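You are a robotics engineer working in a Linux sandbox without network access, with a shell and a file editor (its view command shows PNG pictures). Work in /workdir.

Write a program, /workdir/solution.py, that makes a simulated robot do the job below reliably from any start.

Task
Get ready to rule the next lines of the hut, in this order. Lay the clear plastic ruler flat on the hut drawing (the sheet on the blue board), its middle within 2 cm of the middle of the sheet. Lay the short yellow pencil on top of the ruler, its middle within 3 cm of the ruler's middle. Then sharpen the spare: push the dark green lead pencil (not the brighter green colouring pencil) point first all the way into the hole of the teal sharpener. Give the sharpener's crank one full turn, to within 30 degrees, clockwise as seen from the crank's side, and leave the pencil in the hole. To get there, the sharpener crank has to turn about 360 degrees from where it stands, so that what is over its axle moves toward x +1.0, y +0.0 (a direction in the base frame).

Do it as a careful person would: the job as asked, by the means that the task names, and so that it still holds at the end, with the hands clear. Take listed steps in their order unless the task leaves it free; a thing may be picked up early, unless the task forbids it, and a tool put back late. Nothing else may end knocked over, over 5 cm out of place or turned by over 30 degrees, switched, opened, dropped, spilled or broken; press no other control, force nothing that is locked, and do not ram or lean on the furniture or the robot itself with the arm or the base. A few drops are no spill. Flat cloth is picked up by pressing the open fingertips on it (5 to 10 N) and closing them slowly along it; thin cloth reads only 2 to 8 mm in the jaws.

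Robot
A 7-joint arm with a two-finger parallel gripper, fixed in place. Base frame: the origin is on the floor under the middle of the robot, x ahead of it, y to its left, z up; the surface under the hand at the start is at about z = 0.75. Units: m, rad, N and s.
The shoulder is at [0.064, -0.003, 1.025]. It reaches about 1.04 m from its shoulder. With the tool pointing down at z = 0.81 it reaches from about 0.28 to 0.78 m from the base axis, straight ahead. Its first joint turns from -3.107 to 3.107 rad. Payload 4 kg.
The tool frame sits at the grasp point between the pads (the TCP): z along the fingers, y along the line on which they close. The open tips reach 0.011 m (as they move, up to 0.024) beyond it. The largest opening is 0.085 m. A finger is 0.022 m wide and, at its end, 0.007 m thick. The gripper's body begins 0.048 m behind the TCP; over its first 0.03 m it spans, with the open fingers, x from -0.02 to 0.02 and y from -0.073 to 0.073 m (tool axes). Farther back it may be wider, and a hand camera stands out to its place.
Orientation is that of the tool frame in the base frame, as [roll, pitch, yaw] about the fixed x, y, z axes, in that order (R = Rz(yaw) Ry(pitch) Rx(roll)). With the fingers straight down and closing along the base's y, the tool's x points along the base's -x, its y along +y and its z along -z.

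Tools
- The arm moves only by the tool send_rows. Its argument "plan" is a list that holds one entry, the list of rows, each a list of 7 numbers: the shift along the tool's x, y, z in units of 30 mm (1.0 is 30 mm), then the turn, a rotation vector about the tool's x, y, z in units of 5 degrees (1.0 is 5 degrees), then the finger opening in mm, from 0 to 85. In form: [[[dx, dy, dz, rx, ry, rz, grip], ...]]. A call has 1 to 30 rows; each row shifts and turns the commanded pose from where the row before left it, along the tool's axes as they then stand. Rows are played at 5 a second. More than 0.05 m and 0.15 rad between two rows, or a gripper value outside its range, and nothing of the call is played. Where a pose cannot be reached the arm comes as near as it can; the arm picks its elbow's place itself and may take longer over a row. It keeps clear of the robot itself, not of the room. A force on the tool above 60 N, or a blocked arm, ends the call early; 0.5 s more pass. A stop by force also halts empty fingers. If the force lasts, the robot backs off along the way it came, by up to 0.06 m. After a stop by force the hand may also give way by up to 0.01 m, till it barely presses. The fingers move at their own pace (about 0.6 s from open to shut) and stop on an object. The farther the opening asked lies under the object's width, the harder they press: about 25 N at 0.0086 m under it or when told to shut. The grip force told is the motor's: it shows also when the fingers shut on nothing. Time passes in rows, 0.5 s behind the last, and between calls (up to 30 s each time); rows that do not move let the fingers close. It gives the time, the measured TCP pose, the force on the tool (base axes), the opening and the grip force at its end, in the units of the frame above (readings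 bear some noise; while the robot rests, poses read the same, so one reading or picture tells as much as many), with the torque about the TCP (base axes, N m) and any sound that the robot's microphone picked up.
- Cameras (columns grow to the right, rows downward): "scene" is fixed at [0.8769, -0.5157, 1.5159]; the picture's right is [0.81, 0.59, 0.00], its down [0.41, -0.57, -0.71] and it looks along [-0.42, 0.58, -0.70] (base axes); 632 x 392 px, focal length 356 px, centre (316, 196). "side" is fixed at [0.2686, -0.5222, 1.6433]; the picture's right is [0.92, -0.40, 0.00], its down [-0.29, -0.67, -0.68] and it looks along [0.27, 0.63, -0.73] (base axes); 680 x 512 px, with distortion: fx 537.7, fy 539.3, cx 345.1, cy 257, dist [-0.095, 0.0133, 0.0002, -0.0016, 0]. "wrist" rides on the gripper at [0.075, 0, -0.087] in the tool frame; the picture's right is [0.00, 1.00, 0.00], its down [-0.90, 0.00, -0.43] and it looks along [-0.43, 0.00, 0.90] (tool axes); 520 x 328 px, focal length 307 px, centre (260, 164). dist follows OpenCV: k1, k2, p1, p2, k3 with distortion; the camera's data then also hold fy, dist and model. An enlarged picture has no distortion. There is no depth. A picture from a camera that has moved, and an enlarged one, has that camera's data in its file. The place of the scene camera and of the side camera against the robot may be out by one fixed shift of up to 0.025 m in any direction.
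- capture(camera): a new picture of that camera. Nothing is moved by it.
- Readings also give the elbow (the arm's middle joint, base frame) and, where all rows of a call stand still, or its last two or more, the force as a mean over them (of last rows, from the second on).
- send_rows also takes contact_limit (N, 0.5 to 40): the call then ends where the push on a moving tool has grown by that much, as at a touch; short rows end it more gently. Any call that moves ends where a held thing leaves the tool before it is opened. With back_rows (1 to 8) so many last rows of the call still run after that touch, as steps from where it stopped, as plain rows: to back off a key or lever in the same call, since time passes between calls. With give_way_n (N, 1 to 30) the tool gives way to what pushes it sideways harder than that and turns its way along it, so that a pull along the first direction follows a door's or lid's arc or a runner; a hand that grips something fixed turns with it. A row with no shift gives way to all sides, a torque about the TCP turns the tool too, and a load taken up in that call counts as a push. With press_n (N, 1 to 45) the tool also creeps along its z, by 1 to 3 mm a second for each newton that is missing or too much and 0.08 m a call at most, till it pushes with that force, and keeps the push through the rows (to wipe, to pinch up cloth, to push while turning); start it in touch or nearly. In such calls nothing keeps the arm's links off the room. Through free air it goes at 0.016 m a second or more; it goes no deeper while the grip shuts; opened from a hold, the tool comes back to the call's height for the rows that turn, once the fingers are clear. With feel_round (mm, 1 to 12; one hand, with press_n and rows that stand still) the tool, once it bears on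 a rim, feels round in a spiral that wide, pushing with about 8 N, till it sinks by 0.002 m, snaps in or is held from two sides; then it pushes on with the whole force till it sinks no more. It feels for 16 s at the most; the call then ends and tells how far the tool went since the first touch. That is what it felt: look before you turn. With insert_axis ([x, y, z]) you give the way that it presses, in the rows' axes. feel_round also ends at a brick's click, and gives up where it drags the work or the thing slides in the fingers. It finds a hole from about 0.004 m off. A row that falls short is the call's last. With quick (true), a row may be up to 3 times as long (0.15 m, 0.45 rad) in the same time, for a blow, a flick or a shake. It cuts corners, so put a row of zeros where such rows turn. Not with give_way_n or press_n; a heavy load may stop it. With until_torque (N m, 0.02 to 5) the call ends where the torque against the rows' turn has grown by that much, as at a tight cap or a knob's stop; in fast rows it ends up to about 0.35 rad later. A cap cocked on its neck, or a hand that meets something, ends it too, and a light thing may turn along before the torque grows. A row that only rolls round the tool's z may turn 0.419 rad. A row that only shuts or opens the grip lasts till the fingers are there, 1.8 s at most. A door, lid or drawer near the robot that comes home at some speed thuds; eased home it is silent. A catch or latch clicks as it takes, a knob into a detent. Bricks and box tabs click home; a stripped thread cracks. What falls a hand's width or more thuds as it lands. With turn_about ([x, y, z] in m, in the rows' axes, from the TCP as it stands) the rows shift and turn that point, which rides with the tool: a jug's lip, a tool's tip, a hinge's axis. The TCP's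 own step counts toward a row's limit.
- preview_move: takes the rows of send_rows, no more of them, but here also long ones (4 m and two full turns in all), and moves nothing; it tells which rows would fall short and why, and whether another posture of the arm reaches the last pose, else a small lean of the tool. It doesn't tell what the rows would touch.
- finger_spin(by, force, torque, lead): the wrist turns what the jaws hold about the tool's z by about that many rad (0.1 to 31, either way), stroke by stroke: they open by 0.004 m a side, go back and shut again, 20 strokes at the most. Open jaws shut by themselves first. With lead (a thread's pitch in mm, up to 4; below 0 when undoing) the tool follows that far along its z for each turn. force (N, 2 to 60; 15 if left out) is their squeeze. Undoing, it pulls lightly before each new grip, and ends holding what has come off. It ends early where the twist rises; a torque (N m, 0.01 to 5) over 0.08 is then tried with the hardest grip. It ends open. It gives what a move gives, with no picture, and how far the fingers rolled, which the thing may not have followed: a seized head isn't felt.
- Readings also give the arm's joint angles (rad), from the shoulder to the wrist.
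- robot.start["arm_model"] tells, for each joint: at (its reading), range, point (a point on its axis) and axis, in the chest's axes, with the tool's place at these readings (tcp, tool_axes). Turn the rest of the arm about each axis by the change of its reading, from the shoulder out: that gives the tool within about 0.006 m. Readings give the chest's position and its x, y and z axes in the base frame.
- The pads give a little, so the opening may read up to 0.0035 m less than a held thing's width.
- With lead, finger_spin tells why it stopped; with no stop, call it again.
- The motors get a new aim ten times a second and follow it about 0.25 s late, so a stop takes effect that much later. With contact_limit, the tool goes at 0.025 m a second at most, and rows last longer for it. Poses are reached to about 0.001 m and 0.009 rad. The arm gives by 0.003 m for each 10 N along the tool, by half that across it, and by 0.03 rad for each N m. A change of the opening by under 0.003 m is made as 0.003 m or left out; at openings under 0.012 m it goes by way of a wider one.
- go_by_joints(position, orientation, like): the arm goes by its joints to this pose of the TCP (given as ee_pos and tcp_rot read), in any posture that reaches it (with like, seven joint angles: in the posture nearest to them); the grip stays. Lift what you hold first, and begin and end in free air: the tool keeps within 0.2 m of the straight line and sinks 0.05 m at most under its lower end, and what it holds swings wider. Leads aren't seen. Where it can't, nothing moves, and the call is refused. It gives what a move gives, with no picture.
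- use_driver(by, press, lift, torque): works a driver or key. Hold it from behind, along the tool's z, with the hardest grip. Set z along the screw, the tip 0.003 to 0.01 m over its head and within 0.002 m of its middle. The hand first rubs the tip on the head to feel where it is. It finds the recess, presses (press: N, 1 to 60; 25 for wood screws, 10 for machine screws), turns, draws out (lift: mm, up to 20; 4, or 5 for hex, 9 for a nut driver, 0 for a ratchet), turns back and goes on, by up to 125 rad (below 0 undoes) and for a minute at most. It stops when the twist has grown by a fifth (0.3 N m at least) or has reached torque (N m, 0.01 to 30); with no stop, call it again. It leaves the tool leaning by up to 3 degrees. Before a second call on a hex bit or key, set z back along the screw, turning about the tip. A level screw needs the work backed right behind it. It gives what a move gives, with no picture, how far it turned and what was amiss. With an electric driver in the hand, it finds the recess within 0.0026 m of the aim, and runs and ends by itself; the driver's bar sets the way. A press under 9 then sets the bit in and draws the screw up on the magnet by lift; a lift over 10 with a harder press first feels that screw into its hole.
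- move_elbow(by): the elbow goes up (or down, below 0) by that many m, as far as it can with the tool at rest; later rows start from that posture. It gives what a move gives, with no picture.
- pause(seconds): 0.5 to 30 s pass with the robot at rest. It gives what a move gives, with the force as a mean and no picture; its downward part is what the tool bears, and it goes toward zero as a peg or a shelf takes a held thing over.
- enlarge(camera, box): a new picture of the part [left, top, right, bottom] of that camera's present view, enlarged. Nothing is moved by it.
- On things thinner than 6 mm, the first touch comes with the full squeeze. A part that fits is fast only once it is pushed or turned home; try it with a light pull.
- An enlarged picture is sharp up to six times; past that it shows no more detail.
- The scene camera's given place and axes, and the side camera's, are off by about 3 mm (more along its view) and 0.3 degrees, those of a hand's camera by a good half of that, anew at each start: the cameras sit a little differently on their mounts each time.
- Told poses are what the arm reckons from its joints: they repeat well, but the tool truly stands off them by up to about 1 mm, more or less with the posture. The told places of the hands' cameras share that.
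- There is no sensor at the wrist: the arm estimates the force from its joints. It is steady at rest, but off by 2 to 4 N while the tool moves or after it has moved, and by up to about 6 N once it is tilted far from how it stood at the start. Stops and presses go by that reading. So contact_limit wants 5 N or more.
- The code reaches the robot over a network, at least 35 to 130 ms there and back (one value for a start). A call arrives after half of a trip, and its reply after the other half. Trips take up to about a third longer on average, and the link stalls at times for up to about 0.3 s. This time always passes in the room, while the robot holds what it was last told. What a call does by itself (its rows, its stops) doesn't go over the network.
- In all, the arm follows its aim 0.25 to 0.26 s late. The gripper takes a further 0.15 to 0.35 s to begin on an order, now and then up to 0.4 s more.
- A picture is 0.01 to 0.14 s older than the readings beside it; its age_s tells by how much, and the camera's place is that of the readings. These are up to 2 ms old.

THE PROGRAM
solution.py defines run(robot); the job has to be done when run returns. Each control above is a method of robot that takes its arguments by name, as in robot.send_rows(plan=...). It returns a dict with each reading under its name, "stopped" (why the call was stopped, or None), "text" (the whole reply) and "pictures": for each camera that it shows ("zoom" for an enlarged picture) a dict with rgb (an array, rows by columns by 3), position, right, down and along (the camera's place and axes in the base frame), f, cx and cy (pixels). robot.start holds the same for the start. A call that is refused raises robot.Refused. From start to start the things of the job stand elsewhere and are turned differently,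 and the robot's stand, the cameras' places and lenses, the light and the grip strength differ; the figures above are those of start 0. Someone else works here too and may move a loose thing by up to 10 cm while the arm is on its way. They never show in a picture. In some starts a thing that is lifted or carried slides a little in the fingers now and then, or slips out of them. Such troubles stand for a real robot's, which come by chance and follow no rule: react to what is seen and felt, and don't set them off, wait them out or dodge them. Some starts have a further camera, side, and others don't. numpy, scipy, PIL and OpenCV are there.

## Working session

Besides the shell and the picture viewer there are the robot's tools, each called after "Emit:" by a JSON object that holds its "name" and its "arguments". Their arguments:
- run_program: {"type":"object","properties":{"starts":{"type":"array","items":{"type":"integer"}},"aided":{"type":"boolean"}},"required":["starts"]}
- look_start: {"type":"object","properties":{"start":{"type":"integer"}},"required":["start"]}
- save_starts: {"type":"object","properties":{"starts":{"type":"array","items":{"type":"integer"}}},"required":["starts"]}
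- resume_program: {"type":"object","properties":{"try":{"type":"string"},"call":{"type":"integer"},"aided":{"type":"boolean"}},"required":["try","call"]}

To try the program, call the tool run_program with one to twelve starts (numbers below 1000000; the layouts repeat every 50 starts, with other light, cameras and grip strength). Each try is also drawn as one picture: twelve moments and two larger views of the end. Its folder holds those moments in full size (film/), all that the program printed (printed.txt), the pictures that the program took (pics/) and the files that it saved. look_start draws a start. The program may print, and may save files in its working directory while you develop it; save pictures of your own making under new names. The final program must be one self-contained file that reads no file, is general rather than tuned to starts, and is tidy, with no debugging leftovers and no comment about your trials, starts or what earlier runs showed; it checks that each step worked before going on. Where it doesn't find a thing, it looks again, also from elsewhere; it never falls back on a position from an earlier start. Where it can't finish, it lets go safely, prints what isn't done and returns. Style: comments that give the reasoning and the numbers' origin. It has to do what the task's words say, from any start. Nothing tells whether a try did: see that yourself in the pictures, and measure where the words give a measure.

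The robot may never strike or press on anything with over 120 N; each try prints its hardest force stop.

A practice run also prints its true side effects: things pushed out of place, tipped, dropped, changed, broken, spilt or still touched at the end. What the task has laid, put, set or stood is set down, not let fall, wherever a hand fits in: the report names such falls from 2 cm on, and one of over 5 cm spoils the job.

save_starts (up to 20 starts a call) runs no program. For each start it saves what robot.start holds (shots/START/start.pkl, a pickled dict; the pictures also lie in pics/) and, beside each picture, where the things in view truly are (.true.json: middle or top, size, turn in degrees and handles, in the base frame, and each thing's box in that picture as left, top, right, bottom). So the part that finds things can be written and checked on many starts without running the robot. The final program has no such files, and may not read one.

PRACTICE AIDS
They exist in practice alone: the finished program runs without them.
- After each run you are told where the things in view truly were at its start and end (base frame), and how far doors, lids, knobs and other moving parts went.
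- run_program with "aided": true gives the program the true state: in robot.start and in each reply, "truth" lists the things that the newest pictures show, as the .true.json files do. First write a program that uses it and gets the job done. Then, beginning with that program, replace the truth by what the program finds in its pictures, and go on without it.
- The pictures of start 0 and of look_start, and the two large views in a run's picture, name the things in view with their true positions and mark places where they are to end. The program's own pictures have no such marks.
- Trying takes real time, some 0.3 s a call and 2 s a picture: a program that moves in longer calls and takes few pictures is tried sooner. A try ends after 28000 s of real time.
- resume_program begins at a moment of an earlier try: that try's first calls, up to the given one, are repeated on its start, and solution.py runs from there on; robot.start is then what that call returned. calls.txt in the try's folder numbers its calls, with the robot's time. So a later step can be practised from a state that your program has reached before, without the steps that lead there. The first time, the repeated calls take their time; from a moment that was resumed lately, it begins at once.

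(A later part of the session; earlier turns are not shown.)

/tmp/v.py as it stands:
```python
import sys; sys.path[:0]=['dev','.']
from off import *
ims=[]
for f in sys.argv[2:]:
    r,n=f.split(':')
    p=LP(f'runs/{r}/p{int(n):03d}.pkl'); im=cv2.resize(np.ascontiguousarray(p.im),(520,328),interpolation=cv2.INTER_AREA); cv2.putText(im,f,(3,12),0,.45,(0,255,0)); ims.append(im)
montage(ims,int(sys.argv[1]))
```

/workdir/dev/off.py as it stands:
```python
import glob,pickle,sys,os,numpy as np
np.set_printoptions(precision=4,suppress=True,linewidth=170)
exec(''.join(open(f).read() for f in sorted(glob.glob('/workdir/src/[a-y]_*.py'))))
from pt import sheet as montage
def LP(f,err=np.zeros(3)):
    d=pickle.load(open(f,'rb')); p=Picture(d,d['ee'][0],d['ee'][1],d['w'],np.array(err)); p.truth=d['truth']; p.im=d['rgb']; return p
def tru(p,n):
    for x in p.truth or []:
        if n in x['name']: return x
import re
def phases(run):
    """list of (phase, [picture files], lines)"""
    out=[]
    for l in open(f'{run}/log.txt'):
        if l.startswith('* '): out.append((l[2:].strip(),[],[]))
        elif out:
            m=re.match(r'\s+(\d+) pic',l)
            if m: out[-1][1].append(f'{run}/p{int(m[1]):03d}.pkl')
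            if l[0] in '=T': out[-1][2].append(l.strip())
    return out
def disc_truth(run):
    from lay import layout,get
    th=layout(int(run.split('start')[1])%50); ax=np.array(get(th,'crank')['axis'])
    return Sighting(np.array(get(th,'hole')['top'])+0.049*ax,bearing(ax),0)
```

Emit:
{"name": "run_program", "arguments": {"starts": [602,607,613,618,621,626,630,634,639,643,647,649]}}

```text
start 602: the program ran to its end; ended at 286 s after 176 calls; force stops 0; side effects: none; picture: runs/066_start602/film.png
truly, at the start (base frame, m): clear ruler middle [0.399, 0.182, 0.751], turned 0.0 degrees; green writing pad top [0.66, 0.548, 0.763], turned -90.0 degrees; short yellow pencil middle [0.377, 0.524, 0.754], turned -90.0 degrees; green soft lead pencil middle [0.455, -0.078, 0.754], turned 104.0 degrees; hole of the pencil sharpener top [0.65, -0.146, 0.824], turned -90.0 degrees; sharpener crank middle [0.65, -0.197, 0.8], turned to 0.0 degrees (shut 0.0, open 360.0); white eraser middle [0.58, 0.295, 0.756], turned -65.0 degrees
truly, at the end (base frame, m): clear ruler middle [0.651, 0.547, 0.764], turned 1.0 degrees; green writing pad top [0.66, 0.548, 0.763], turned -90.0 degrees; short yellow pencil middle [0.649, 0.549, 0.768], turned -179.0 degrees; green soft lead pencil middle [0.65, -0.071, 0.821], turned -90.0 degrees; hole of the pencil sharpener top [0.65, -0.146, 0.824], turned -90.0 degrees; sharpener crank middle [0.649, -0.197, 0.8], turned to 361.5 degrees (shut 0.0, open 360.0); long set square middle [0.599, -0.016, 0.751], turned -86.0 degrees; shavings drawer middle [0.65, -0.136, 0.768], slid to 0.0 (shut 0.0, open 0.05); even-sided set square middle [0.683, 0.115, 0.751], turned -86.0 degrees; green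 wax crayon middle [0.833, -0.036, 0.759], turned 0.0 degrees; red wax crayon middle [0.833, 0.01, 0.759], turned -2.0 degrees; yellow wax crayon middle [0.837, -0.013, 0.759], turned 2.0 degrees; brown wax crayon middle [0.833, -0.082, 0.759], turned 2.0 degrees; blue wax crayon middle [0.837, -0.059, 0.759], turned -2.0 degrees; orange crayon tray middle [0.835, -0.05, 0.757], turned -90.0 degrees; pink wax crayon middle [0.837, -0.105, 0.759], turned 0.0 degrees
truly, parts that move: sharpener crank turns from 0 (shut) to 360 (open) degrees: 0 at the start, -2.8 to 361.6 on the way, 361.5 at the end; shavings drawer slides from 0 (shut) to 50 (open) mm: 0 at the start, 0 to 0 on the way, 0 at the end; ink pad lid turns from 0 (shut) to 170 (open) degrees: 170 at the start, 170 to 170 on the way, 170 at the end; lamp shade turns from -50 (shut) to 50 (open) degrees: -0 at the start, -0 to -0 on the way, -0 at the end
Done. The ruler lies 5 mm from the sheet's middle and the yellow pencil 5 mm from the ruler's; the green pencil is all the way in and the crank has turned 363 degrees.

start 607: the program ran to its end; ended at 242 s after 146 calls; force stops 0; side effects: none; picture: runs/066_start607/film.png
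truly, at the start (base frame, m): clear ruler middle [0.437, 0.319, 0.751], turned 0.0 degrees; green writing pad top [0.66, 0.548, 0.763], turned -90.0 degrees; short yellow pencil middle [0.313, 0.578, 0.754], turned -90.0 degrees; green soft lead pencil middle [0.308, 0.103, 0.754], turned -134.0 degrees; hole of the pencil sharpener top [0.65, -0.146, 0.824], turned -90.0 degrees; sharpener crank middle [0.65, -0.197, 0.8], turned to 0.0 degrees (shut 0.0, open 360.0); white eraser middle [0.58, 0.295, 0.756], turned -65.0 degrees; long set square middle [0.599, -0.016, 0.751], turned -86.0 degrees; even-sided set square middle [0.683, 0.114, 0.751], turned -86.0 degrees; protractor middle [0.686, 0.247, 0.751], turned -98.0 degrees; red coloured pencil middle [0.785, 0.169, 0.758], turned 89.0 degrees; shavings drawer middle [0.65, -0.136, 0.768], slid to 0.0 (shut 0.0, open 0.05)
truly, at the end (base frame, m): clear ruler middle [0.651, 0.557, 0.764], turned 1.0 degrees; green writing pad top [0.66, 0.548, 0.763], turned -90.0 degrees; short yellow pencil middle [0.647, 0.551, 0.768], turned -178.0 degrees; green soft lead pencil middle [0.651, -0.071, 0.821], turned -91.0 degrees; hole of the pencil sharpener top [0.65, -0.146, 0.824], turned -90.0 degrees; sharpener crank middle [0.648, -0.197, 0.8], turned to 365.8 degrees (shut 0.0, open 360.0); long set square middle [0.599, -0.016, 0.751], turned -86.0 degrees; shavings drawer middle [0.65, -0.136, 0.768], slid to 0.0 (shut 0.0, open 0.05); even-sided set square middle [0.683, 0.114, 0.751], turned -86.0 degrees; green wax crayon middle [0.833, -0.036, 0.759], turned 0.0 degrees; red wax crayon middle [0.833, 0.01, 0.759], turned -2.0 degrees; brown wax crayon middle [0.833, -0.082, 0.759], turned 2.0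 degrees; yellow wax crayon middle [0.837, -0.013, 0.759], turned 2.0 degrees; blue wax crayon middle [0.837, -0.059, 0.759], turned -2.0 degrees; orange crayon tray middle [0.835, -0.05, 0.757], turned -90.0 degrees; pink wax crayon middle [0.837, -0.105, 0.759], turned 0.0 degrees
truly, parts that move: sharpener crank turns from 0 (shut) to 360 (open) degrees: 0 at the start, 0 to 365.8 on the way, 365.8 at the end; shavings drawer slides from 0 (shut) to 50 (open) mm: 0 at the start, 0 to 0 on the way, 0 at the end; ink pad lid turns from 0 (shut) to 170 (open) degrees: 170 at the start, 170 to 170 on the way, 170 at the end
Done. The ruler lies 4 mm from the sheet's middle and the yellow pencil 5 mm from the ruler's; the green pencil is all the way in and the crank has turned 366 degrees.

start 613: the program ran to its end; ended at 236 s after 134 calls; force stops 0; side effects: none; picture: runs/066_start613/film.png
truly, at the start (base frame, m): clear ruler middle [0.311, 0.396, 0.751], turned 0.0 degrees; green writing pad top [0.66, 0.548, 0.763], turned -90.0 degrees; short yellow pencil middle [0.284, 0.5, 0.754], turned -90.0 degrees; green soft lead pencil middle [0.466, 0.32, 0.754], turned 68.0 degrees; hole of the pencil sharpener top [0.65, -0.146, 0.824], turned -90.0 degrees; sharpener crank middle [0.65, -0.197, 0.8], turned to 0.0 degrees (shut 0.0, open 360.0); shavings drawer middle [0.65, -0.136, 0.768], slid to 0.0 (shut 0.0, open 0.05); long set square middle [0.599, -0.016, 0.751], turned -86.0 degrees
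truly, at the end (base frame, m): clear ruler middle [0.653, 0.549, 0.764], turned 0.0 degrees; green writing pad top [0.66, 0.548, 0.763], turned -90.0 degrees; short yellow pencil middle [0.648, 0.549, 0.768], turned -179.0 degrees; green soft lead pencil middle [0.65, -0.07, 0.821], turned -90.0 degrees; hole of the pencil sharpener top [0.65, -0.146, 0.824], turned -90.0 degrees; sharpener crank middle [0.649, -0.197, 0.8], turned to 363.0 degrees (shut 0.0, open 360.0); long set square middle [0.599, -0.016, 0.751], turned -86.0 degrees; shavings drawer middle [0.65, -0.136, 0.768], slid to 0.0 (shut 0.0, open 0.05); even-sided set square middle [0.683, 0.115, 0.751], turned -86.0 degrees; green wax crayon middle [0.833, -0.036, 0.759], turned 0.0 degrees; red wax crayon middle [0.833, 0.01, 0.759], turned -2.0 degrees; brown wax crayon middle [0.833, -0.082, 0.759], turned 2.0 degrees; yellow wax crayon middle [0.837, -0.013, 0.759], turned 2.0 degrees; blue wax crayon middle [0.837, -0.059, 0.759], turned -2.0 degrees; orange crayon tray middle [0.835, -0.05, 0.757], turned -90.0 degrees; pink wax crayon middle [0.837, -0.105, 0.759], turned 0.0 degrees
truly, parts that move: sharpener crank turns from 0 (shut) to 360 (open) degrees: 0 at the start, 0 to 363.3 on the way, 363 at the end; shavings drawer slides from 0 (shut) to 50 (open) mm: 0 at the start, 0 to 0 on the way, 0 at the end; ink pad lid turns from 0 (shut) to 170 (open) degrees: 170 at the start, 170 to 170 on the way, 170 at the end; right table drawer slides from 0 (shut) to 320 (open) mm: 0 at the start, 0 to 0 on the way, 0 at the end; lamp shade turns from -50 (shut) to 50 (open) degrees: -0 at the start, -0 to -0 on the way, -0 at the end
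Done. The ruler lies 3 mm from the sheet's middle and the yellow pencil 3 mm from the ruler's; the green pencil is all the way in and the crank has turned 363 degrees.

start 618: the program ran to its end; ended at 298 s after 179 calls; force stops 0; side effects: none; picture: runs/066_start618/film.png
truly, at the start (base frame, m): clear ruler middle [0.39, 0.457, 0.751], turned 0.0 degrees; green writing pad top [0.61, 0.498, 0.763], turned -90.0 degrees; short yellow pencil middle [0.263, 0.656, 0.754], turned -90.0 degrees; green soft lead pencil middle [0.425, 0.17, 0.754], turned 19.0 degrees; hole of the pencil sharpener top [0.6, -0.196, 0.824], turned -90.0 degrees; sharpener crank middle [0.6, -0.247, 0.8], turned to 0.0 degrees (shut 0.0, open 360.0); white eraser middle [0.53, 0.245, 0.756], turned -65.0 degrees; lamp shade middle [0.634, 0.542, 1.272], turned to -0.0 degrees (shut -50.0, open 50.0)
truly, at the end (base frame, m): clear ruler middle [0.602, 0.501, 0.764], turned 1.0 degrees; green writing pad top [0.61, 0.498, 0.763], turned -90.0 degrees; short yellow pencil middle [0.597, 0.499, 0.768], turned 179.0 degrees; green soft lead pencil middle [0.6, -0.121, 0.821], turned -90.0 degrees; hole of the pencil sharpener top [0.6, -0.196, 0.824], turned -90.0 degrees; sharpener crank middle [0.598, -0.247, 0.8], turned to 363.9 degrees (shut 0.0, open 360.0); long set square middle [0.549, -0.066, 0.751], turned -86.0 degrees; shavings drawer middle [0.6, -0.186, 0.768], slid to 0.0 (shut 0.0, open 0.05); even-sided set square middle [0.633, 0.064, 0.751], turned -86.0 degrees; green wax crayon middle [0.783, -0.086, 0.759], turned 0.0 degrees; red wax crayon middle [0.783, -0.04, 0.759], turned -2.0 degrees; yellow wax crayon middle [0.787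, -0.063, 0.759], turned 2.0 degrees; blue wax crayon middle [0.787, -0.109, 0.759], turned -2.0 degrees; brown wax crayon middle [0.783, -0.132, 0.759], turned 2.0 degrees; orange crayon tray middle [0.785, -0.1, 0.757], turned -90.0 degrees; pink wax crayon middle [0.787, -0.155, 0.759], turned 0.0 degrees
truly, parts that move: sharpener crank turns from 0 (shut) to 360 (open) degrees: 0 at the start, 0 to 364.5 on the way, 363.9 at the end; lamp shade turns from -50 (shut) to 50 (open) degrees: -0 at the start, -0 to -0 on the way, -0 at the end; shavings drawer slides from 0 (shut) to 50 (open) mm: 0 at the start, 0 to 0 on the way, 0 at the end; ink pad lid turns from 0 (shut) to 170 (open) degrees: 170 at the start, 170 to 170 on the way, 170 at the end
Done. The ruler lies 4 mm from the sheet's middle and the yellow pencil 3 mm from the ruler's; the green pencil is all the way in and the crank has turned 363 degrees.

start 621: the program ran to its end; ended at 241 s after 146 calls; force stops 0; side effects: none; picture: runs/066_start621/film.png
truly, at the start (base frame, m): clear ruler middle [0.313, 0.172, 0.751], turned 0.0 degrees; green writing pad top [0.66, 0.498, 0.763], turned -90.0 degrees; short yellow pencil middle [0.352, 0.49, 0.754], turned -90.0 degrees; green soft lead pencil middle [0.429, -0.123, 0.754], turned 161.0 degrees; hole of the pencil sharpener top [0.65, -0.196, 0.824], turned -90.0 degrees; sharpener crank middle [0.65, -0.247, 0.8], turned to 0.0 degrees (shut 0.0, open 360.0); white eraser middle [0.58, 0.245, 0.756], turned -65.0 degrees
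truly, at the end (base frame, m): clear ruler middle [0.655, 0.501, 0.764], turned 0.0 degrees; green writing pad top [0.66, 0.498, 0.763], turned -90.0 degrees; short yellow pencil middle [0.657, 0.502, 0.768], turned -1.0 degrees; green soft lead pencil middle [0.649, -0.121, 0.821], turned -89.0 degrees; hole of the pencil sharpener top [0.65, -0.196, 0.824], turned -90.0 degrees; sharpener crank middle [0.649, -0.247, 0.8], turned to 362.5 degrees (shut 0.0, open 360.0); long set square middle [0.599, -0.066, 0.751], turned -86.0 degrees; shavings drawer middle [0.65, -0.186, 0.768], slid to 0.0 (shut 0.0, open 0.05); even-sided set square middle [0.683, 0.064, 0.751], turned -86.0 degrees; green wax crayon middle [0.833, -0.086, 0.759], turned 0.0 degrees; red wax crayon middle [0.833, -0.04, 0.759], turned -2.0 degrees; yellow wax crayon middle [0.837, -0.063, 0.759], turned 2.0 degrees; blue wax crayon middle [0.837, -0.109, 0.759], turned -2.0 degrees; brown wax crayon middle [0.833, -0.132, 0.759], turned 2.0 degrees; orange crayon tray middle [0.835, -0.1, 0.757], turned -90.0 degrees; pink wax crayon middle [0.837, -0.155, 0.759], turned 0.0 degrees
truly, parts that move: sharpener crank turns from 0 (shut) to 360 (open) degrees: 0 at the start, 0 to 362.5 on the way, 362.5 at the end; lamp shade turns from -50 (shut) to 50 (open) degrees: -0 at the start, -0 to -0 on the way, -0 at the end; shavings drawer slides from 0 (shut) to 50 (open) mm: 0 at the start, 0 to 0 on the way, 0 at the end; ink pad lid turns from 0 (shut) to 170 (open) degrees: 170 at the start, 170 to 170 on the way, 170 at the end
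Done. The ruler lies 1 mm from the sheet's middle and the yellow pencil 5 mm from the ruler's; the green pencil is all the way in and the crank has turned 363 degrees.

start 626: the program ran to its end; ended at 263 s after 146 calls; force stops 0; side effects: none; picture: runs/066_start626/film.png
truly, at the start (base frame, m): clear ruler middle [0.403, 0.584, 0.751], turned 0.0 degrees; green writing pad top [0.66, 0.548, 0.763], turned -90.0 degrees; short yellow pencil middle [0.407, 0.329, 0.754], turned -90.0 degrees; green soft lead pencil middle [0.483, 0.345, 0.754], turned -111.0 degrees; hole of the pencil sharpener top [0.65, -0.146, 0.824], turned -90.0 degrees; sharpener crank middle [0.65, -0.197, 0.8], turned to 0.0 degrees (shut 0.0, open 360.0); long set square middle [0.599, -0.016, 0.751], turned -86.0 degrees
truly, at the end (base frame, m): clear ruler middle [0.655, 0.552, 0.764], turned 0.0 degrees; green writing pad top [0.66, 0.548, 0.763], turned -90.0 degrees; short yellow pencil middle [0.653, 0.552, 0.768], turned 179.0 degrees; green soft lead pencil middle [0.649, -0.071, 0.821], turned -89.0 degrees; hole of the pencil sharpener top [0.65, -0.146, 0.824], turned -90.0 degrees; sharpener crank middle [0.648, -0.197, 0.8], turned to 364.8 degrees (shut 0.0, open 360.0); long set square middle [0.599, -0.016, 0.751], turned -86.0 degrees; shavings drawer middle [0.65, -0.136, 0.768], slid to 0.0 (shut 0.0, open 0.05); even-sided set square middle [0.683, 0.114, 0.751], turned -86.0 degrees; green wax crayon middle [0.833, -0.036, 0.759], turned 0.0 degrees; red wax crayon middle [0.833, 0.01, 0.759], turned -2.0 degrees; yellow wax crayon middle [0.837, -0.013, 0.759], turned 2.0 degrees; brown wax crayon middle [0.833, -0.082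, 0.759], turned 2.0 degrees; blue wax crayon middle [0.837, -0.059, 0.759], turned -2.0 degrees; orange crayon tray middle [0.835, -0.05, 0.757], turned -90.0 degrees; pink wax crayon middle [0.837, -0.105, 0.759], turned 0.0 degrees
truly, parts that move: sharpener crank turns from 0 (shut) to 360 (open) degrees: 0 at the start, -1.1 to 365.1 on the way, 364.8 at the end; shavings drawer slides from 0 (shut) to 50 (open) mm: 0 at the start, 0 to 0 on the way, 0 at the end; ink pad lid turns from 0 (shut) to 170 (open) degrees: 170 at the start, 170 to 170 on the way, 170 at the end; lamp shade turns from -50 (shut) to 50 (open) degrees: -0 at the start, -0 to -0 on the way, -0 at the end
Done. The ruler lies 2 mm from the sheet's middle and the yellow pencil 5 mm from the ruler's; the green pencil is all the way in and the crank has turned 363 degrees.

start 630: the program ran to its end; ended at 383 s after 229 calls; force stops 0; side effects: none; picture: runs/066_start630/film.png
truly, at the start (base frame, m): clear ruler middle [0.425, 0.07, 0.751], turned 0.0 degrees; green writing pad top [0.61, 0.398, 0.763], turned -90.0 degrees; short yellow pencil middle [0.302, 0.319, 0.754], turned -90.0 degrees; green soft lead pencil middle [0.35, -0.023, 0.754], turned 31.0 degrees; hole of the pencil sharpener top [0.6, -0.296, 0.824], turned -90.0 degrees; sharpener crank middle [0.6, -0.347, 0.8], turned to 0.0 degrees (shut 0.0, open 360.0); long set square middle [0.549, -0.166, 0.751], turned -86.0 degrees; even-sided set square middle [0.633, -0.035, 0.751], turned -86.0 degrees; white eraser middle [0.53, 0.145, 0.756], turned -65.0 degrees; shavings drawer middle [0.6, -0.286, 0.768], slid to 0.0 (shut 0.0, open 0.05); protractor middle [0.636,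 0.097, 0.751], turned -98.0 degrees
truly, at the end (base frame, m): clear ruler middle [0.606, 0.4, 0.764], turned 0.0 degrees; green writing pad top [0.61, 0.398, 0.763], turned -90.0 degrees; short yellow pencil middle [0.604, 0.402, 0.768], turned 179.0 degrees; green soft lead pencil middle [0.6, -0.221, 0.821], turned -91.0 degrees; hole of the pencil sharpener top [0.6, -0.296, 0.824], turned -90.0 degrees; sharpener crank middle [0.6, -0.347, 0.8], turned to 359.3 degrees (shut 0.0, open 360.0); long set square middle [0.549, -0.166, 0.751], turned -86.0 degrees; shavings drawer middle [0.6, -0.286, 0.768], slid to 0.0 (shut 0.0, open 0.05); even-sided set square middle [0.633, -0.035, 0.751], turned -86.0 degrees; green wax crayon middle [0.783, -0.186, 0.759], turned 0.0 degrees; red wax crayon middle [0.783, -0.14, 0.759], turned -2.0 degrees; yellow wax crayon middle [0.787, -0.163, 0.759], turned 2.0 degrees; blue wax crayon middle [0.787, -0.209, 0.759], turned -2.0 degrees; brown wax crayon middle [0.783, -0.232, 0.759], turned 2.0 degrees; orange crayon tray middle [0.785, -0.2, 0.757], turned -90.0 degrees; pink wax crayon middle [0.787, -0.255, 0.759], turned 0.0 degrees
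truly, parts that move: sharpener crank turns from 0 (shut) to 360 (open) degrees: 0 at the start, -2.9 to 359.3 on the way, 359.3 at the end; shavings drawer slides from 0 (shut) to 50 (open) mm: 0 at the start, 0 to 0 on the way, 0 at the end; ink pad lid turns from 0 (shut) to 170 (open) degrees: 170 at the start, 170 to 170 on the way, 170 at the end
Done. The ruler lies 1 mm from the sheet's middle and the yellow pencil 4 mm from the ruler's; the green pencil is all the way in and the crank has turned 360 degrees.

start 634: the program ran to its end; ended at 544 s after 353 calls; force stops 0; side effects: none; picture: runs/066_start634/film.png
truly, at the start (base frame, m): clear ruler middle [0.305, 0.256, 0.751], turned 0.0 degrees; green writing pad top [0.66, 0.548, 0.763], turned -90.0 degrees; short yellow pencil middle [0.458, 0.746, 0.754], turned -90.0 degrees; green soft lead pencil middle [0.437, 0.239, 0.754], turned 85.0 degrees; hole of the pencil sharpener top [0.65, -0.146, 0.824], turned -90.0 degrees; sharpener crank middle [0.65, -0.197, 0.8], turned to 0.0 degrees (shut 0.0, open 360.0); long set square middle [0.599, -0.016, 0.751], turned -86.0 degrees; shavings drawer middle [0.65, -0.136, 0.768], slid to 0.0 (shut 0.0, open 0.05); even-sided set square middle [0.683, 0.114, 0.751], turned -86.0 degrees; white eraser middle [0.58, 0.295, 0.756], turned -65.0 degrees
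truly, at the end (base frame, m): clear ruler middle [0.697, 0.545, 0.764], turned -31.0 degrees; green writing pad top [0.659, 0.55, 0.763], turned -90.0 degrees; short yellow pencil middle [0.657, 0.566, 0.769], turned -179.0 degrees; green soft lead pencil middle [0.65, -0.071, 0.821], turned -90.0 degrees; hole of the pencil sharpener top [0.65, -0.146, 0.824], turned -90.0 degrees; sharpener crank middle [0.648, -0.197, 0.8], turned to 365.4 degrees (shut 0.0, open 360.0); protractor middle [0.686, 0.247, 0.751], turned -98.0 degrees; red coloured pencil middle [0.785, 0.169, 0.758], turned 89.0 degrees; green coloured pencil middle [0.823, 0.166, 0.758], turned 91.0 degrees; orange coloured pencil middle [0.804, 0.162, 0.758], turned 90.0 degrees; blue coloured pencil middle [0.842, 0.169, 0.758], turned 89.0 degrees; wooden pencil tray middle [0.835, 0.165, 0.756], turned -90.0 degrees; purple coloured pencil middle [0.861, 0.162, 0.758], turned 90.0 degrees; black felt pen cap middle [0.932, 0.219, 0.756], turned 2.0 degrees; brown coloured pencil middle [0.88, 0.166, 0.758], turned 91.0 degrees; red felt pen cap middle [0.966, 0.197, 0.756], turned -3.0 degrees
truly, parts that move: sharpener crank turns from 0 (shut) to 360 (open) degrees: 0 at the start, 0 to 365.4 on the way, 365.4 at the end; shavings drawer slides from 0 (shut) to 50 (open) mm: 0 at the start, 0 to 0 on the way, 0 at the end; ink pad lid turns from 0 (shut) to 170 (open) degrees: 170 at the start, 170 to 170 on the way, 170 at the end; lamp shade turns from -50 (shut) to 50 (open) degrees: -0 at the start, -0 to -0 on the way, -0 at the end; watercolour box lid turns from 0 (shut) to 115 (open) degrees: 115 at the start, 115 to 115 on the way, 115 at the end; top left art chest drawer slides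 from 0 (shut) to 343 (open) mm: 0 at the start, 0 to 0 on the way, 0 at the end
Stopped: the ruler is not to be seen. Not done: check the ruler; check the yellow pencil; check the green pencil

start 639: the program ran to its end; ended at 265 s after 158 calls; force stops 0; side effects: none; picture: runs/066_start639/film.png
truly, at the start (base frame, m): clear ruler middle [0.399, 0.454, 0.751], turned 0.0 degrees; green writing pad top [0.61, 0.548, 0.763], turned -90.0 degrees; short yellow pencil middle [0.226, 0.737, 0.754], turned -90.0 degrees; green soft lead pencil middle [0.417, -0.059, 0.754], turned -154.0 degrees; hole of the pencil sharpener top [0.6, -0.146, 0.824], turned -90.0 degrees; sharpener crank middle [0.6, -0.197, 0.8], turned to 0.0 degrees (shut 0.0, open 360.0); long set square middle [0.549, -0.016, 0.751], turned -86.0 degrees; even-sided set square middle [0.633, 0.115, 0.751], turned -86.0 degrees; white eraser middle [0.53, 0.295, 0.756], turned -65.0 degrees; shavings drawer middle [0.6, -0.136, 0.768], slid to 0.0 (shut 0.0, open 0.05); protractor middle [0.636, 0.247, 0.751], turned -98.0 degrees
truly, at the end (base frame, m): clear ruler middle [0.604, 0.555, 0.764], turned 1.0 degrees; green writing pad top [0.61, 0.548, 0.763], turned -90.0 degrees; short yellow pencil middle [0.596, 0.551, 0.768], turned -180.0 degrees; green soft lead pencil middle [0.599, -0.071, 0.821], turned -89.0 degrees; hole of the pencil sharpener top [0.6, -0.146, 0.824], turned -90.0 degrees; sharpener crank middle [0.597, -0.197, 0.8], turned to 367.0 degrees (shut 0.0, open 360.0); long set square middle [0.549, -0.016, 0.751], turned -86.0 degrees; shavings drawer middle [0.6, -0.136, 0.768], slid to 0.0 (shut 0.0, open 0.05); even-sided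 set square middle [0.633, 0.115, 0.751], turned -86.0 degrees; green wax crayon middle [0.783, -0.036, 0.759], turned 0.0 degrees; red wax crayon middle [0.783, 0.01, 0.759], turned -2.0 degrees; yellow wax crayon middle [0.787, -0.013, 0.759], turned 2.0 degrees; brown wax crayon middle [0.783, -0.082, 0.759], turned 2.0 degrees; blue wax crayon middle [0.787, -0.059, 0.759], turned -2.0 degrees; orange crayon tray middle [0.785, -0.05, 0.757], turned -90.0 degrees; pink wax crayon middle [0.787, -0.105, 0.759], turned 0.0 degrees
truly, parts that move: sharpener crank turns from 0 (shut) to 360 (open) degrees: 0 at the start, 0 to 367 on the way, 367 at the end; shavings drawer slides from 0 (shut) to 50 (open) mm: 0 at the start, 0 to 0 on the way, 0 at the end; ink pad lid turns from 0 (shut) to 170 (open) degrees: 170 at the start, 170 to 170 on the way, 170 at the end; lamp shade turns from -50 (shut) to 50 (open) degrees: -0 at the start, -0 to -0 on the way, -0 at the end
Done. The ruler lies 2 mm from the sheet's middle and the yellow pencil 2 mm from the ruler's; the green pencil is all the way in and the crank has turned 366 degrees.

start 643: the program ran to its end; ended at 232 s after 137 calls; force stops 0; side effects: none; picture: runs/066_start643/film.png
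truly, at the start (base frame, m): clear ruler middle [0.304, 0.385, 0.751], turned 0.0 degrees; green writing pad top [0.61, 0.398, 0.763], turned -90.0 degrees; short yellow pencil middle [0.37, 0.586, 0.754], turned -90.0 degrees; green soft lead pencil middle [0.3, -0.199, 0.754], turned -114.0 degrees; hole of the pencil sharpener top [0.6, -0.296, 0.824], turned -90.0 degrees; sharpener crank middle [0.6, -0.347, 0.8], turned to 0.0 degrees (shut 0.0, open 360.0); long set square middle [0.549, -0.166, 0.751], turned -86.0 degrees; even-sided set square middle [0.633, -0.035, 0.751], turned -86.0 degrees; white eraser middle [0.53, 0.145, 0.756], turned -65.0 degrees; shavings drawer middle [0.6, -0.286, 0.768], slid to 0.0 (shut 0.0, open 0.05); protractor middle [0.636, 0.097, 0.751], turned -98.0 degrees
truly, at the end (base frame, m): clear ruler middle [0.603, 0.397, 0.764], turned -1.0 degrees; green writing pad top [0.61, 0.398, 0.763], turned -90.0 degrees; short yellow pencil middle [0.603, 0.397, 0.768], turned 179.0 degrees; green soft lead pencil middle [0.6, -0.221, 0.821], turned -90.0 degrees; hole of the pencil sharpener top [0.6, -0.296, 0.824], turned -90.0 degrees; sharpener crank middle [0.599, -0.347, 0.8], turned to 362.9 degrees (shut 0.0, open 360.0); long set square middle [0.549, -0.166, 0.751], turned -86.0 degrees; shavings drawer middle [0.6, -0.286, 0.768], slid to 0.0 (shut 0.0, open 0.05); even-sided set square middle [0.633, -0.035, 0.751], turned -86.0 degrees; green wax crayon middle [0.783, -0.186, 0.759], turned 0.0 degrees; red wax crayon middle [0.783, -0.14, 0.759], turned -2.0 degrees; yellow wax crayon middle [0.787, -0.163, 0.759], turned 2.0 degrees; blue wax crayon middle [0.787, -0.209, 0.759], turned -2.0 degrees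; brown wax crayon middle [0.783, -0.232, 0.759], turned 2.0 degrees; orange crayon tray middle [0.785, -0.2, 0.757], turned -90.0 degrees; pink wax crayon middle [0.787, -0.255, 0.759], turned 0.0 degrees
truly, parts that move: sharpener crank turns from 0 (shut) to 360 (open) degrees: 0 at the start, -3.2 to 362.9 on the way, 362.9 at the end; shavings drawer slides from 0 (shut) to 50 (open) mm: 0 at the start, 0 to 0 on the way, 0 at the end; lamp shade turns from -50 (shut) to 50 (open) degrees: -0 at the start, -0 to -0 on the way, -0 at the end; ink pad lid turns from 0 (shut) to 170 (open) degrees: 170 at the start, 170 to 170 on the way, 170 at the end; watercolour box lid turns from 0 (shut) to 115 (open) degrees: 115 at the start, 115 to 115 on the way, 115 at the end
Done. The ruler lies 1 mm from the sheet's middle and the yellow pencil 7 mm from the ruler's; the green pencil is all the way in and the crank has turned 363 degrees.

start 647: the program ran to its end; ended at 225 s after 131 calls; force stops 0; side effects: none; picture: runs/066_start647/film.png
truly, at the start (base frame, m): clear ruler middle [0.366, 0.331, 0.751], turned 0.0 degrees; green writing pad top [0.66, 0.548, 0.763], turned -90.0 degrees; short yellow pencil middle [0.508, 0.368, 0.754], turned -90.0 degrees; green soft lead pencil middle [0.465, -0.092, 0.754], turned 68.0 degrees; hole of the pencil sharpener top [0.65, -0.146, 0.824], turned -90.0 degrees; sharpener crank middle [0.65, -0.197, 0.8], turned to 0.0 degrees (shut 0.0, open 360.0)
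truly, at the end (base frame, m): clear ruler middle [0.654, 0.549, 0.764], turned 0.0 degrees; green writing pad top [0.66, 0.548, 0.763], turned -90.0 degrees; short yellow pencil middle [0.652, 0.546, 0.768], turned 179.0 degrees; green soft lead pencil middle [0.65, -0.071, 0.821], turned -90.0 degrees; hole of the pencil sharpener top [0.65, -0.146, 0.824], turned -90.0 degrees; sharpener crank middle [0.649, -0.197, 0.8], turned to 362.7 degrees (shut 0.0, open 360.0); long set square middle [0.599, -0.016, 0.751], turned -86.0 degrees; shavings drawer middle [0.65, -0.136, 0.768], slid to 0.0 (shut 0.0, open 0.05); even-sided set square middle [0.683, 0.114, 0.751], turned -86.0 degrees; green wax crayon middle [0.833, -0.036, 0.759], turned 0.0 degrees; red wax crayon middle [0.833, 0.01, 0.759], turned -2.0 degrees; yellow wax crayon middle [0.837, -0.013, 0.759], turned 2.0 degrees; brown wax crayon middle [0.833, -0.082, 0.759], turned 2.0 degrees; blue wax crayon middle [0.837, -0.059, 0.759], turned -2.0 degrees; orange crayon tray middle [0.835, -0.05, 0.757], turned -90.0 degrees; pink wax crayon middle [0.837, -0.105, 0.759], turned 0.0 degrees
truly, parts that move: sharpener crank turns from 0 (shut) to 360 (open) degrees: 0 at the start, 0 to 362.7 on the way, 362.7 at the end; shavings drawer slides from 0 (shut) to 50 (open) mm: 0 at the start, 0 to 0 on the way, 0 at the end; ink pad lid turns from 0 (shut) to 170 (open) degrees: 170 at the start, 170 to 170 on the way, 170 at the end
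Done. The ruler lies 2 mm from the sheet's middle and the yellow pencil 3 mm from the ruler's; the green pencil is all the way in and the crank has turned 363 degrees.

start 649: the program ran to its end; ended at 251 s after 142 calls; force stops 0; side effects: none; picture: runs/066_start649/film.png
truly, at the start (base frame, m): clear ruler middle [0.271, 0.166, 0.751], turned 0.0 degrees; green writing pad top [0.61, 0.498, 0.763], turned -90.0 degrees; short yellow pencil middle [0.275, 0.573, 0.754], turned -90.0 degrees; green soft lead pencil middle [0.351, 0.028, 0.754], turned 102.0 degrees; hole of the pencil sharpener top [0.6, -0.196, 0.824], turned -90.0 degrees; sharpener crank middle [0.6, -0.247, 0.8], turned to 0.0 degrees (shut 0.0, open 360.0); long set square middle [0.549, -0.066, 0.751], turned -86.0 degrees; even-sided set square middle [0.633, 0.064, 0.751], turned -86.0 degrees; shavings drawer middle [0.6, -0.186, 0.768], slid to 0.0 (shut 0.0, open 0.05); white eraser middle [0.53, 0.245, 0.756], turned -65.0 degrees; protractor middle [0.636, 0.197, 0.751], turned -98.0 degrees
truly, at the end (base frame, m): clear ruler middle [0.607, 0.502, 0.765], turned 1.0 degrees; green writing pad top [0.61, 0.498, 0.763], turned -90.0 degrees; short yellow pencil middle [0.61, 0.503, 0.769], turned 2.0 degrees; green soft lead pencil middle [0.6, -0.121, 0.821], turned -90.0 degrees; hole of the pencil sharpener top [0.6, -0.196, 0.824], turned -90.0 degrees; sharpener crank middle [0.598, -0.247, 0.8], turned to 363.5 degrees (shut 0.0, open 360.0); long set square middle [0.549, -0.066, 0.751], turned -86.0 degrees; shavings drawer middle [0.6, -0.186, 0.768], slid to 0.0 (shut 0.0, open 0.05); even-sided set square middle [0.633, 0.064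, 0.751], turned -86.0 degrees; green wax crayon middle [0.783, -0.086, 0.759], turned 0.0 degrees; red wax crayon middle [0.783, -0.04, 0.759], turned -2.0 degrees; yellow wax crayon middle [0.787, -0.063, 0.759], turned 2.0 degrees; blue wax crayon middle [0.787, -0.109, 0.759], turned -2.0 degrees; brown wax crayon middle [0.783, -0.132, 0.759], turned 2.0 degrees; orange crayon tray middle [0.785, -0.1, 0.757], turned -90.0 degrees; pink wax crayon middle [0.787, -0.155, 0.759], turned 0.0 degrees
truly, parts that move: sharpener crank turns from 0 (shut) to 360 (open) degrees: 0 at the start, -1.6 to 363.5 on the way, 363.5 at the end; shavings drawer slides from 0 (shut) to 50 (open) mm: 0 at the start, 0 to 0 on the way, 0 at the end; ink pad lid turns from 0 (shut) to 170 (open) degrees: 170 at the start, 170 to 170 on the way, 170 at the end; lamp shade turns from -50 (shut) to 50 (open) degrees: -0 at the start, -0 to -0 on the way, -0 at the end
Done. The ruler lies 2 mm from the sheet's middle and the yellow pencil 5 mm from the ruler's; the green pencil is all the way in and the crank has turned 363 degrees.
```

```bash
cd /workdir && python br.py runs/066* | cut -c1-700; grep -n "= find\|TROUBLE\|realigned\|= feel" runs/066_start634/log.txt | cut -c1-130 | head -70
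```

```text
066_start602 survey sh measure sh ru slide ru carry ru sh ye take !!70:it is no longer where it was ye take STOP87:row 8: the held thing left the too !!87:it slipped out of the fingers ye take !!98:it is no longer where it was ye take ye out=None@123 gr take out=-49 turn turn ru sh ye out=-48
066_start607 survey sh measure sh ru slide !!37:it is no longer where it was ru slide ru carry ru sh ye take ye out=None@96 gr take out=-49 turn turn ru sh ye out=-50
066_start613 survey sh measure sh ru slide ru carry ru sh ye take ye out=None@85 gr take out=-49 turn turn ru sh ye out=-49
066_start618 survey sh measure sh ru slide ru slide ru carry ru sh ye take ye out=None@96 gr take STOP108:row 6: the held thing left the too !!108:it slipped out of the fingers out=None@113 gr take STOP124:row 9: the held thing left the too !!124:it slipped out of the fingers out=None@129 gr take out=-49 turn turn ru sh ye out=-49
066_start621 survey sh measure sh ru slide ru carry ru sh ye take !!71:it is no longer where it was ye take ye out=None@98 gr take out=-50 turn turn ru sh ye out=-50
066_start626 survey sh measure sh ru slide !!37:it is no longer where it was ru slide ru carry ru sh ye take ye out=None@96 gr take out=-49 turn turn ru sh ye out=-49
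066_start630 survey sh measure sh ru slide ru slide ru slide ru slide ru slide ru slide ru slide ru slide ru slide ru carry STOP124:row 8: the held thing left the too !!124:it slipped out of the fingers ru slide ru carry ru sh ye take ye out=None@183 gr take out=-49 turn turn ru sh ye out=-49
066_start634 survey sh measure sh ru slide ru carry ru sh ye take STOP77:row 19: the held thing left the to !!77:it slipped out of the fingers ye take ye out=None@106 gr take out=-49 turn turn survey !!212:the ruler is not to be seen survey !!287:the ruler is not to be seen survey !!353:the ruler is not to be seen
066_start639 survey sh measure sh ru slide !!36:it is no longer where it was ru slide ru slide ru carry ru sh ye take ye out=None@110 gr take out=-49 turn turn ru sh ye out=-49
066_start643 survey sh measure sh ru slide ru carry ru sh ye take ye out=None@84 gr take out=-49 turn turn ru sh ye out=-49
066_start647 survey sh measure sh ru slide ru carry ru sh ye take ye out=None@83 gr take out=-50 turn turn ru sh ye out=-50
066_start649 survey sh measure sh ru slide ru carry ru sh ye take ye out=None@87 gr take out=-49 turn turn ru sh ye out=-49
28:= find sheet [0.6529 0.551  0.763 ] 90.0 doubt 0.18
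32:= find sharpener [ 0.6498 -0.1381  0.814 ] 0.0 doubt 0.03
42:= find ruler [0.3051 0.256  0.751 ] 0.5 doubt 0.61
49:= feel -0.2
56:= find ruler [0.2819 0.2614 0.751 ] 2.0 doubt 0.70
64:= feel -0.1
73:= feel 1.6
81:= find ruler [0.6524 0.5505 0.764 ] -0.0 doubt 0.56
84:= find sheet [0.653  0.5508 0.763 ] 90.0 doubt 0.18
88:= find yellow pencil [0.4565 0.7485 0.7535] 89.8 doubt 0.33
101:= feel 0.3
105:TROUBLE it slipped out of the fingers
116:= find yellow pencil [0.6416 0.6099 0.7665] -160.9 doubt 0.75
126:= feel 0.9
131:= realigned 3.23 [ 8.5 13.6] -32.0
135:= feel 0.3
143:= find yellow pencil [0.6635 0.5664 0.7665] -179.5 doubt 0.71
150:= find green pencil [0.4361 0.2397 0.7535] 84.7 doubt 0.26
162:= feel 0.4
175:= feel 0.8
189:= feel 0.7
270:TROUBLE the ruler is not to be seen
349:TROUBLE the ruler is not to be seen
419:TROUBLE the ruler is not to be seen
```

```bash
cd /workdir && sed -n 100,145p runs/066_start634/log.txt | cut -c1-120; sed -n 195,215p runs/066_start634/log.txt | cut -c1-100
```

```text
  74 125s send 7 conta=5 [0.4574 0.7369 0.7768] F [0 0 2] w 17.3 q [ 0.8  1.4 -0.8  0.5  0.6  0.9  0.5] stopped in row 7
= feel 0.3
  75 126s send 1 [0.4573 0.7369 0.7769] F [0 0 1] w 7.9 q [ 0.8  1.4 -0.8  0.5  0.6  0.9  0.5] 
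  76 128s send 5 [0.4572 0.7367 0.8109] F [ 0  2 -1] w 7.9 q [ 0.8  1.4 -0.8  0.5  0.6  1.   0.5] 
  77 132s send 20 [0.6369 0.5738 0.8106] F [1 0 0] w 0.0 q [ 0.8  1.3 -0.3  0.6  0.7  1.  -1. ] stopped in row 19: the h
TROUBLE it slipped out of the fingers
* let_go
  78 134s send 1 [0.637  0.5737 0.8104] F [1 0 0] w 7.9 q [ 0.8  1.3 -0.3  0.6  0.7  1.  -1. ] 
  79 135s send 4 [0.6368 0.5738 0.8357] F [1 1 0] w 7.9 q [ 0.8  1.2 -0.3  0.5  0.7  1.1 -1. ] 
  80 136s send 2 [0.6371 0.5739 0.8662] F [ 0  0 -1] w 7.9 q [ 0.8  1.2 -0.3  0.5  0.7  1.2 -1. ] 
* lay_yellow
  81 138s send 5 [0.5514 0.4889 0.8859] F [1 0 0] w 85.1 q [ 0.8  0.8 -0.2  1.2  0.7  0.8 -1.2] 
  82 140s send 6 [0.5811 0.5172 0.9485] F [ 0  0 -1] w 85.1 q [ 0.5  0.9 -0.6  1.   0.6  1.  -0.3] 
  83 pic
  84 141s send 1 [0.577  0.5432 0.9443] F [1 1 0] w 85.1 q [ 0.5  0.9 -0.6  1.   0.7  0.9 -0.4] 
  85 pic
= find yellow pencil [0.6416 0.6099 0.7665] -160.9 doubt 0.75
* take_pencil
  86 143s send 4 [0.6325 0.6068 0.849 ] F [0 0 1] w 40.3 q [ 0.9  1.3 -0.4  0.3  0.7  1.2 -0.7] 
  87 144s send 2 [0.6315 0.6057 0.8095] F [0 0 0] w 40.3 q [ 0.8  1.3 -0.4  0.4  0.7  1.1 -0.8] 
  88 pic
= front_end [46.3646  0.6592]
= confirm True
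  89 146s send 1 [0.6312 0.6058 0.8093] F [0 0 0] w 16.4 q [ 0.8  1.3 -0.4  0.4  0.7  1.1 -0.8] 
  90 147s send 2 [0.6319 0.6069 0.7994] F [ 0 -1  1] w 16.4 q [ 0.8  1.3 -0.4  0.4  0.7  1.1 -0.8] 
  91 149s send 8 conta=5 [0.6317 0.6069 0.7903] F [ 1 -1  2] w 16.4 q [ 0.8  1.3 -0.4  0.4  0.7  1.1 -0.8] stopped in ro
= feel 0.9
  92 151s send 1 [0.6316 0.6058 0.7906] F [ 1 -1  1] w 7.9 q [ 0.8  1.3 -0.4  0.4  0.7  1.1 -0.8] 
  93 152s send 3 [0.6315 0.6059 0.8104] F [ 0  0 -1] w 7.9 q [ 0.8  1.3 -0.4  0.4  0.7  1.1 -0.7] 
  94 155s send 5 [0.6413 0.5515 0.8106] F [1 0 0] w 7.9 q [ 0.8  1.3 -0.3  0.5  0.7  1.1 -1.1] 
  95 pic
= realigned 3.23 [ 8.5 13.6] -32.0
  96 157s send 3 [0.6512 0.5636 0.8004] F [ 0 -1  0] w 7.9 q [ 0.9  1.4 -0.3  0.3  0.6  1.2 -1. ] 
  97 158s send 1 [0.6508 0.5633 0.7994] F [-2 -2  2] w 7.9 q [ 0.9  1.4 -0.3  0.3  0.6  1.2 -1. ] 
  98 161s send 7 conta=5 [0.6509 0.5653 0.7918] F [0 0 2] w 7.2 q [ 0.9  1.4 -0.3  0.3  0.6  1.2 -1. ] stopped in row 7:
= feel 0.3
  99 162s send 1 [0.6496 0.5647 0.7934] F [1 0 0] w 7.2 q [ 0.9  1.4 -0.3  0.3  0.6  1.2 -1. ] 
  100 163s send 1 [0.6497 0.5647 0.7937] F [0 0 0] w 14.8 q [ 0.9  1.4 -0.3  0.3  0.6  1.2 -1. ] 
  101 165s send 4 [0.6498 0.5652 0.8182] F [ 0 -1 -1] w 14.8 q [ 0.9  1.4 -0.3  0.3  0.6  1.3 -1. ] 
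* lay_yellow
  102 167s send 5 [0.5627 0.4813 0.8385] F [2 0 0] w 85.1 q [ 0.8  0.9 -0.2  1.2  0.7  0.9 -1.3] 
  103 169s send 6 [0.5985 0.5062 0.9463] F [0 1 0] w 85.1 q [ 0.5  0.9 -0.6  1.   0.6  0.9 -0.3] 
  104 pic
= find yellow pencil [0.6635 0.5664 0.7665] -179.5 doubt 0.71
* insert_green
  105 173s send 16 [ 0.6008 -0.0353  0.9829] F [0 0 1] w 85.1 q [-0.4  0.5 -0.6  1.5  0.4  1.  -0.3] 
  143 242s send 8 [ 0.6844 -0.2098  0.8225] F [1 2 3] w 13.7 q [-0.3  1.   0.   0.9 -0.   1.2 -1.2] 
  144 244s send 8 [ 0.6546 -0.2097  0.7968] F [ 4  0 -3] w 13.7 q [-0.3  1.   0.   1.1 -0.   1.1 -1.
  145 245s send 1 [ 0.6481 -0.21    0.7979] F [ 3  0 -7] w 13.7 q [-0.3  1.   0.   1.1 -0.   1.1 -1.
  146 246s send 1 [ 0.6481 -0.2097  0.8015] F [1 0 1] w 30.1 q [-0.3  1.   0.   1.1 -0.   1.1 -1.2] 
  147 248s send 7 [ 0.6469 -0.21    0.9331] F [1 0 0] w 30.1 q [-0.3  0.8 -0.   0.9  0.   1.4 -1.2] 
= turn_crank [  0. 360.]
* turn_crank
  148 250s send 4 [ 0.6501 -0.2126  0.9629] F [1 1 0] w 85.1 q [-0.6  1.1 -0.2  0.4 -0.3  1.8 -1.1] 
  149 pic
= turn_crank [  0. 363.]
* lay_ruler
  150 256s send 27 [0.5929 0.4962 0.9463] F [ 1 -1 -1] w 85.1 q [ 0.6  0.8 -0.4  1.   0.4  0.9 -0.2]
  151 pic
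  152 259s send 4 [0.5878 0.4898 1.0714] F [1 1 0] w 85.1 q [ 0.6  0.8 -0.4  0.7  0.4  1.3 -0.1] 
  153 pic
  154 260s send 4 [0.5952 0.4958 0.9491] F [0 0 1] w 85.1 q [ 0.6  0.8 -0.4  1.   0.4  0.9 -0.2] 
  155 pic
  156 262s send 2 [0.6397 0.4527 0.9499] F [0 1 0] w 85.1 q [ 0.5  0.9 -0.4  1.   0.4  0.9 -0.2] 
  157 pic
  158 264s send 1 [0.6562 0.4454 0.9461] F [0 0 0] w 85.1 q [ 0.5  0.9 -0.4  1.   0.4  0.9 -0.2] 
  159 pic
```

```bash
cd /workdir && grep -n " pic" runs/066_start634/log.txt | sed -n 18,26p | tr '\n' ' '; python /tmp/v.py 3 066_start634:62 066_start634:83 066_start634:88 066_start634:95 066_start634:104 066_start634:151 2>&1 | tail -1
```

```text
55:  43 pic 60:  46 pic 80:  61 pic 83:  63 pic 87:  65 pic 92:  68 pic 113:  83 pic 115:  85 pic 120:  88 pic FileNotFoundError: [Errno 2] No such file or directory: 'runs/066_start634/p062.pkl'
```

```bash
cd /workdir && python /tmp/v.py 3 066_start634:61 066_start634:83 066_start634:88 066_start634:95 066_start634:104 066_start634:151 2>&1 | tail -1
```

```text
(660, 1566, 3)
```

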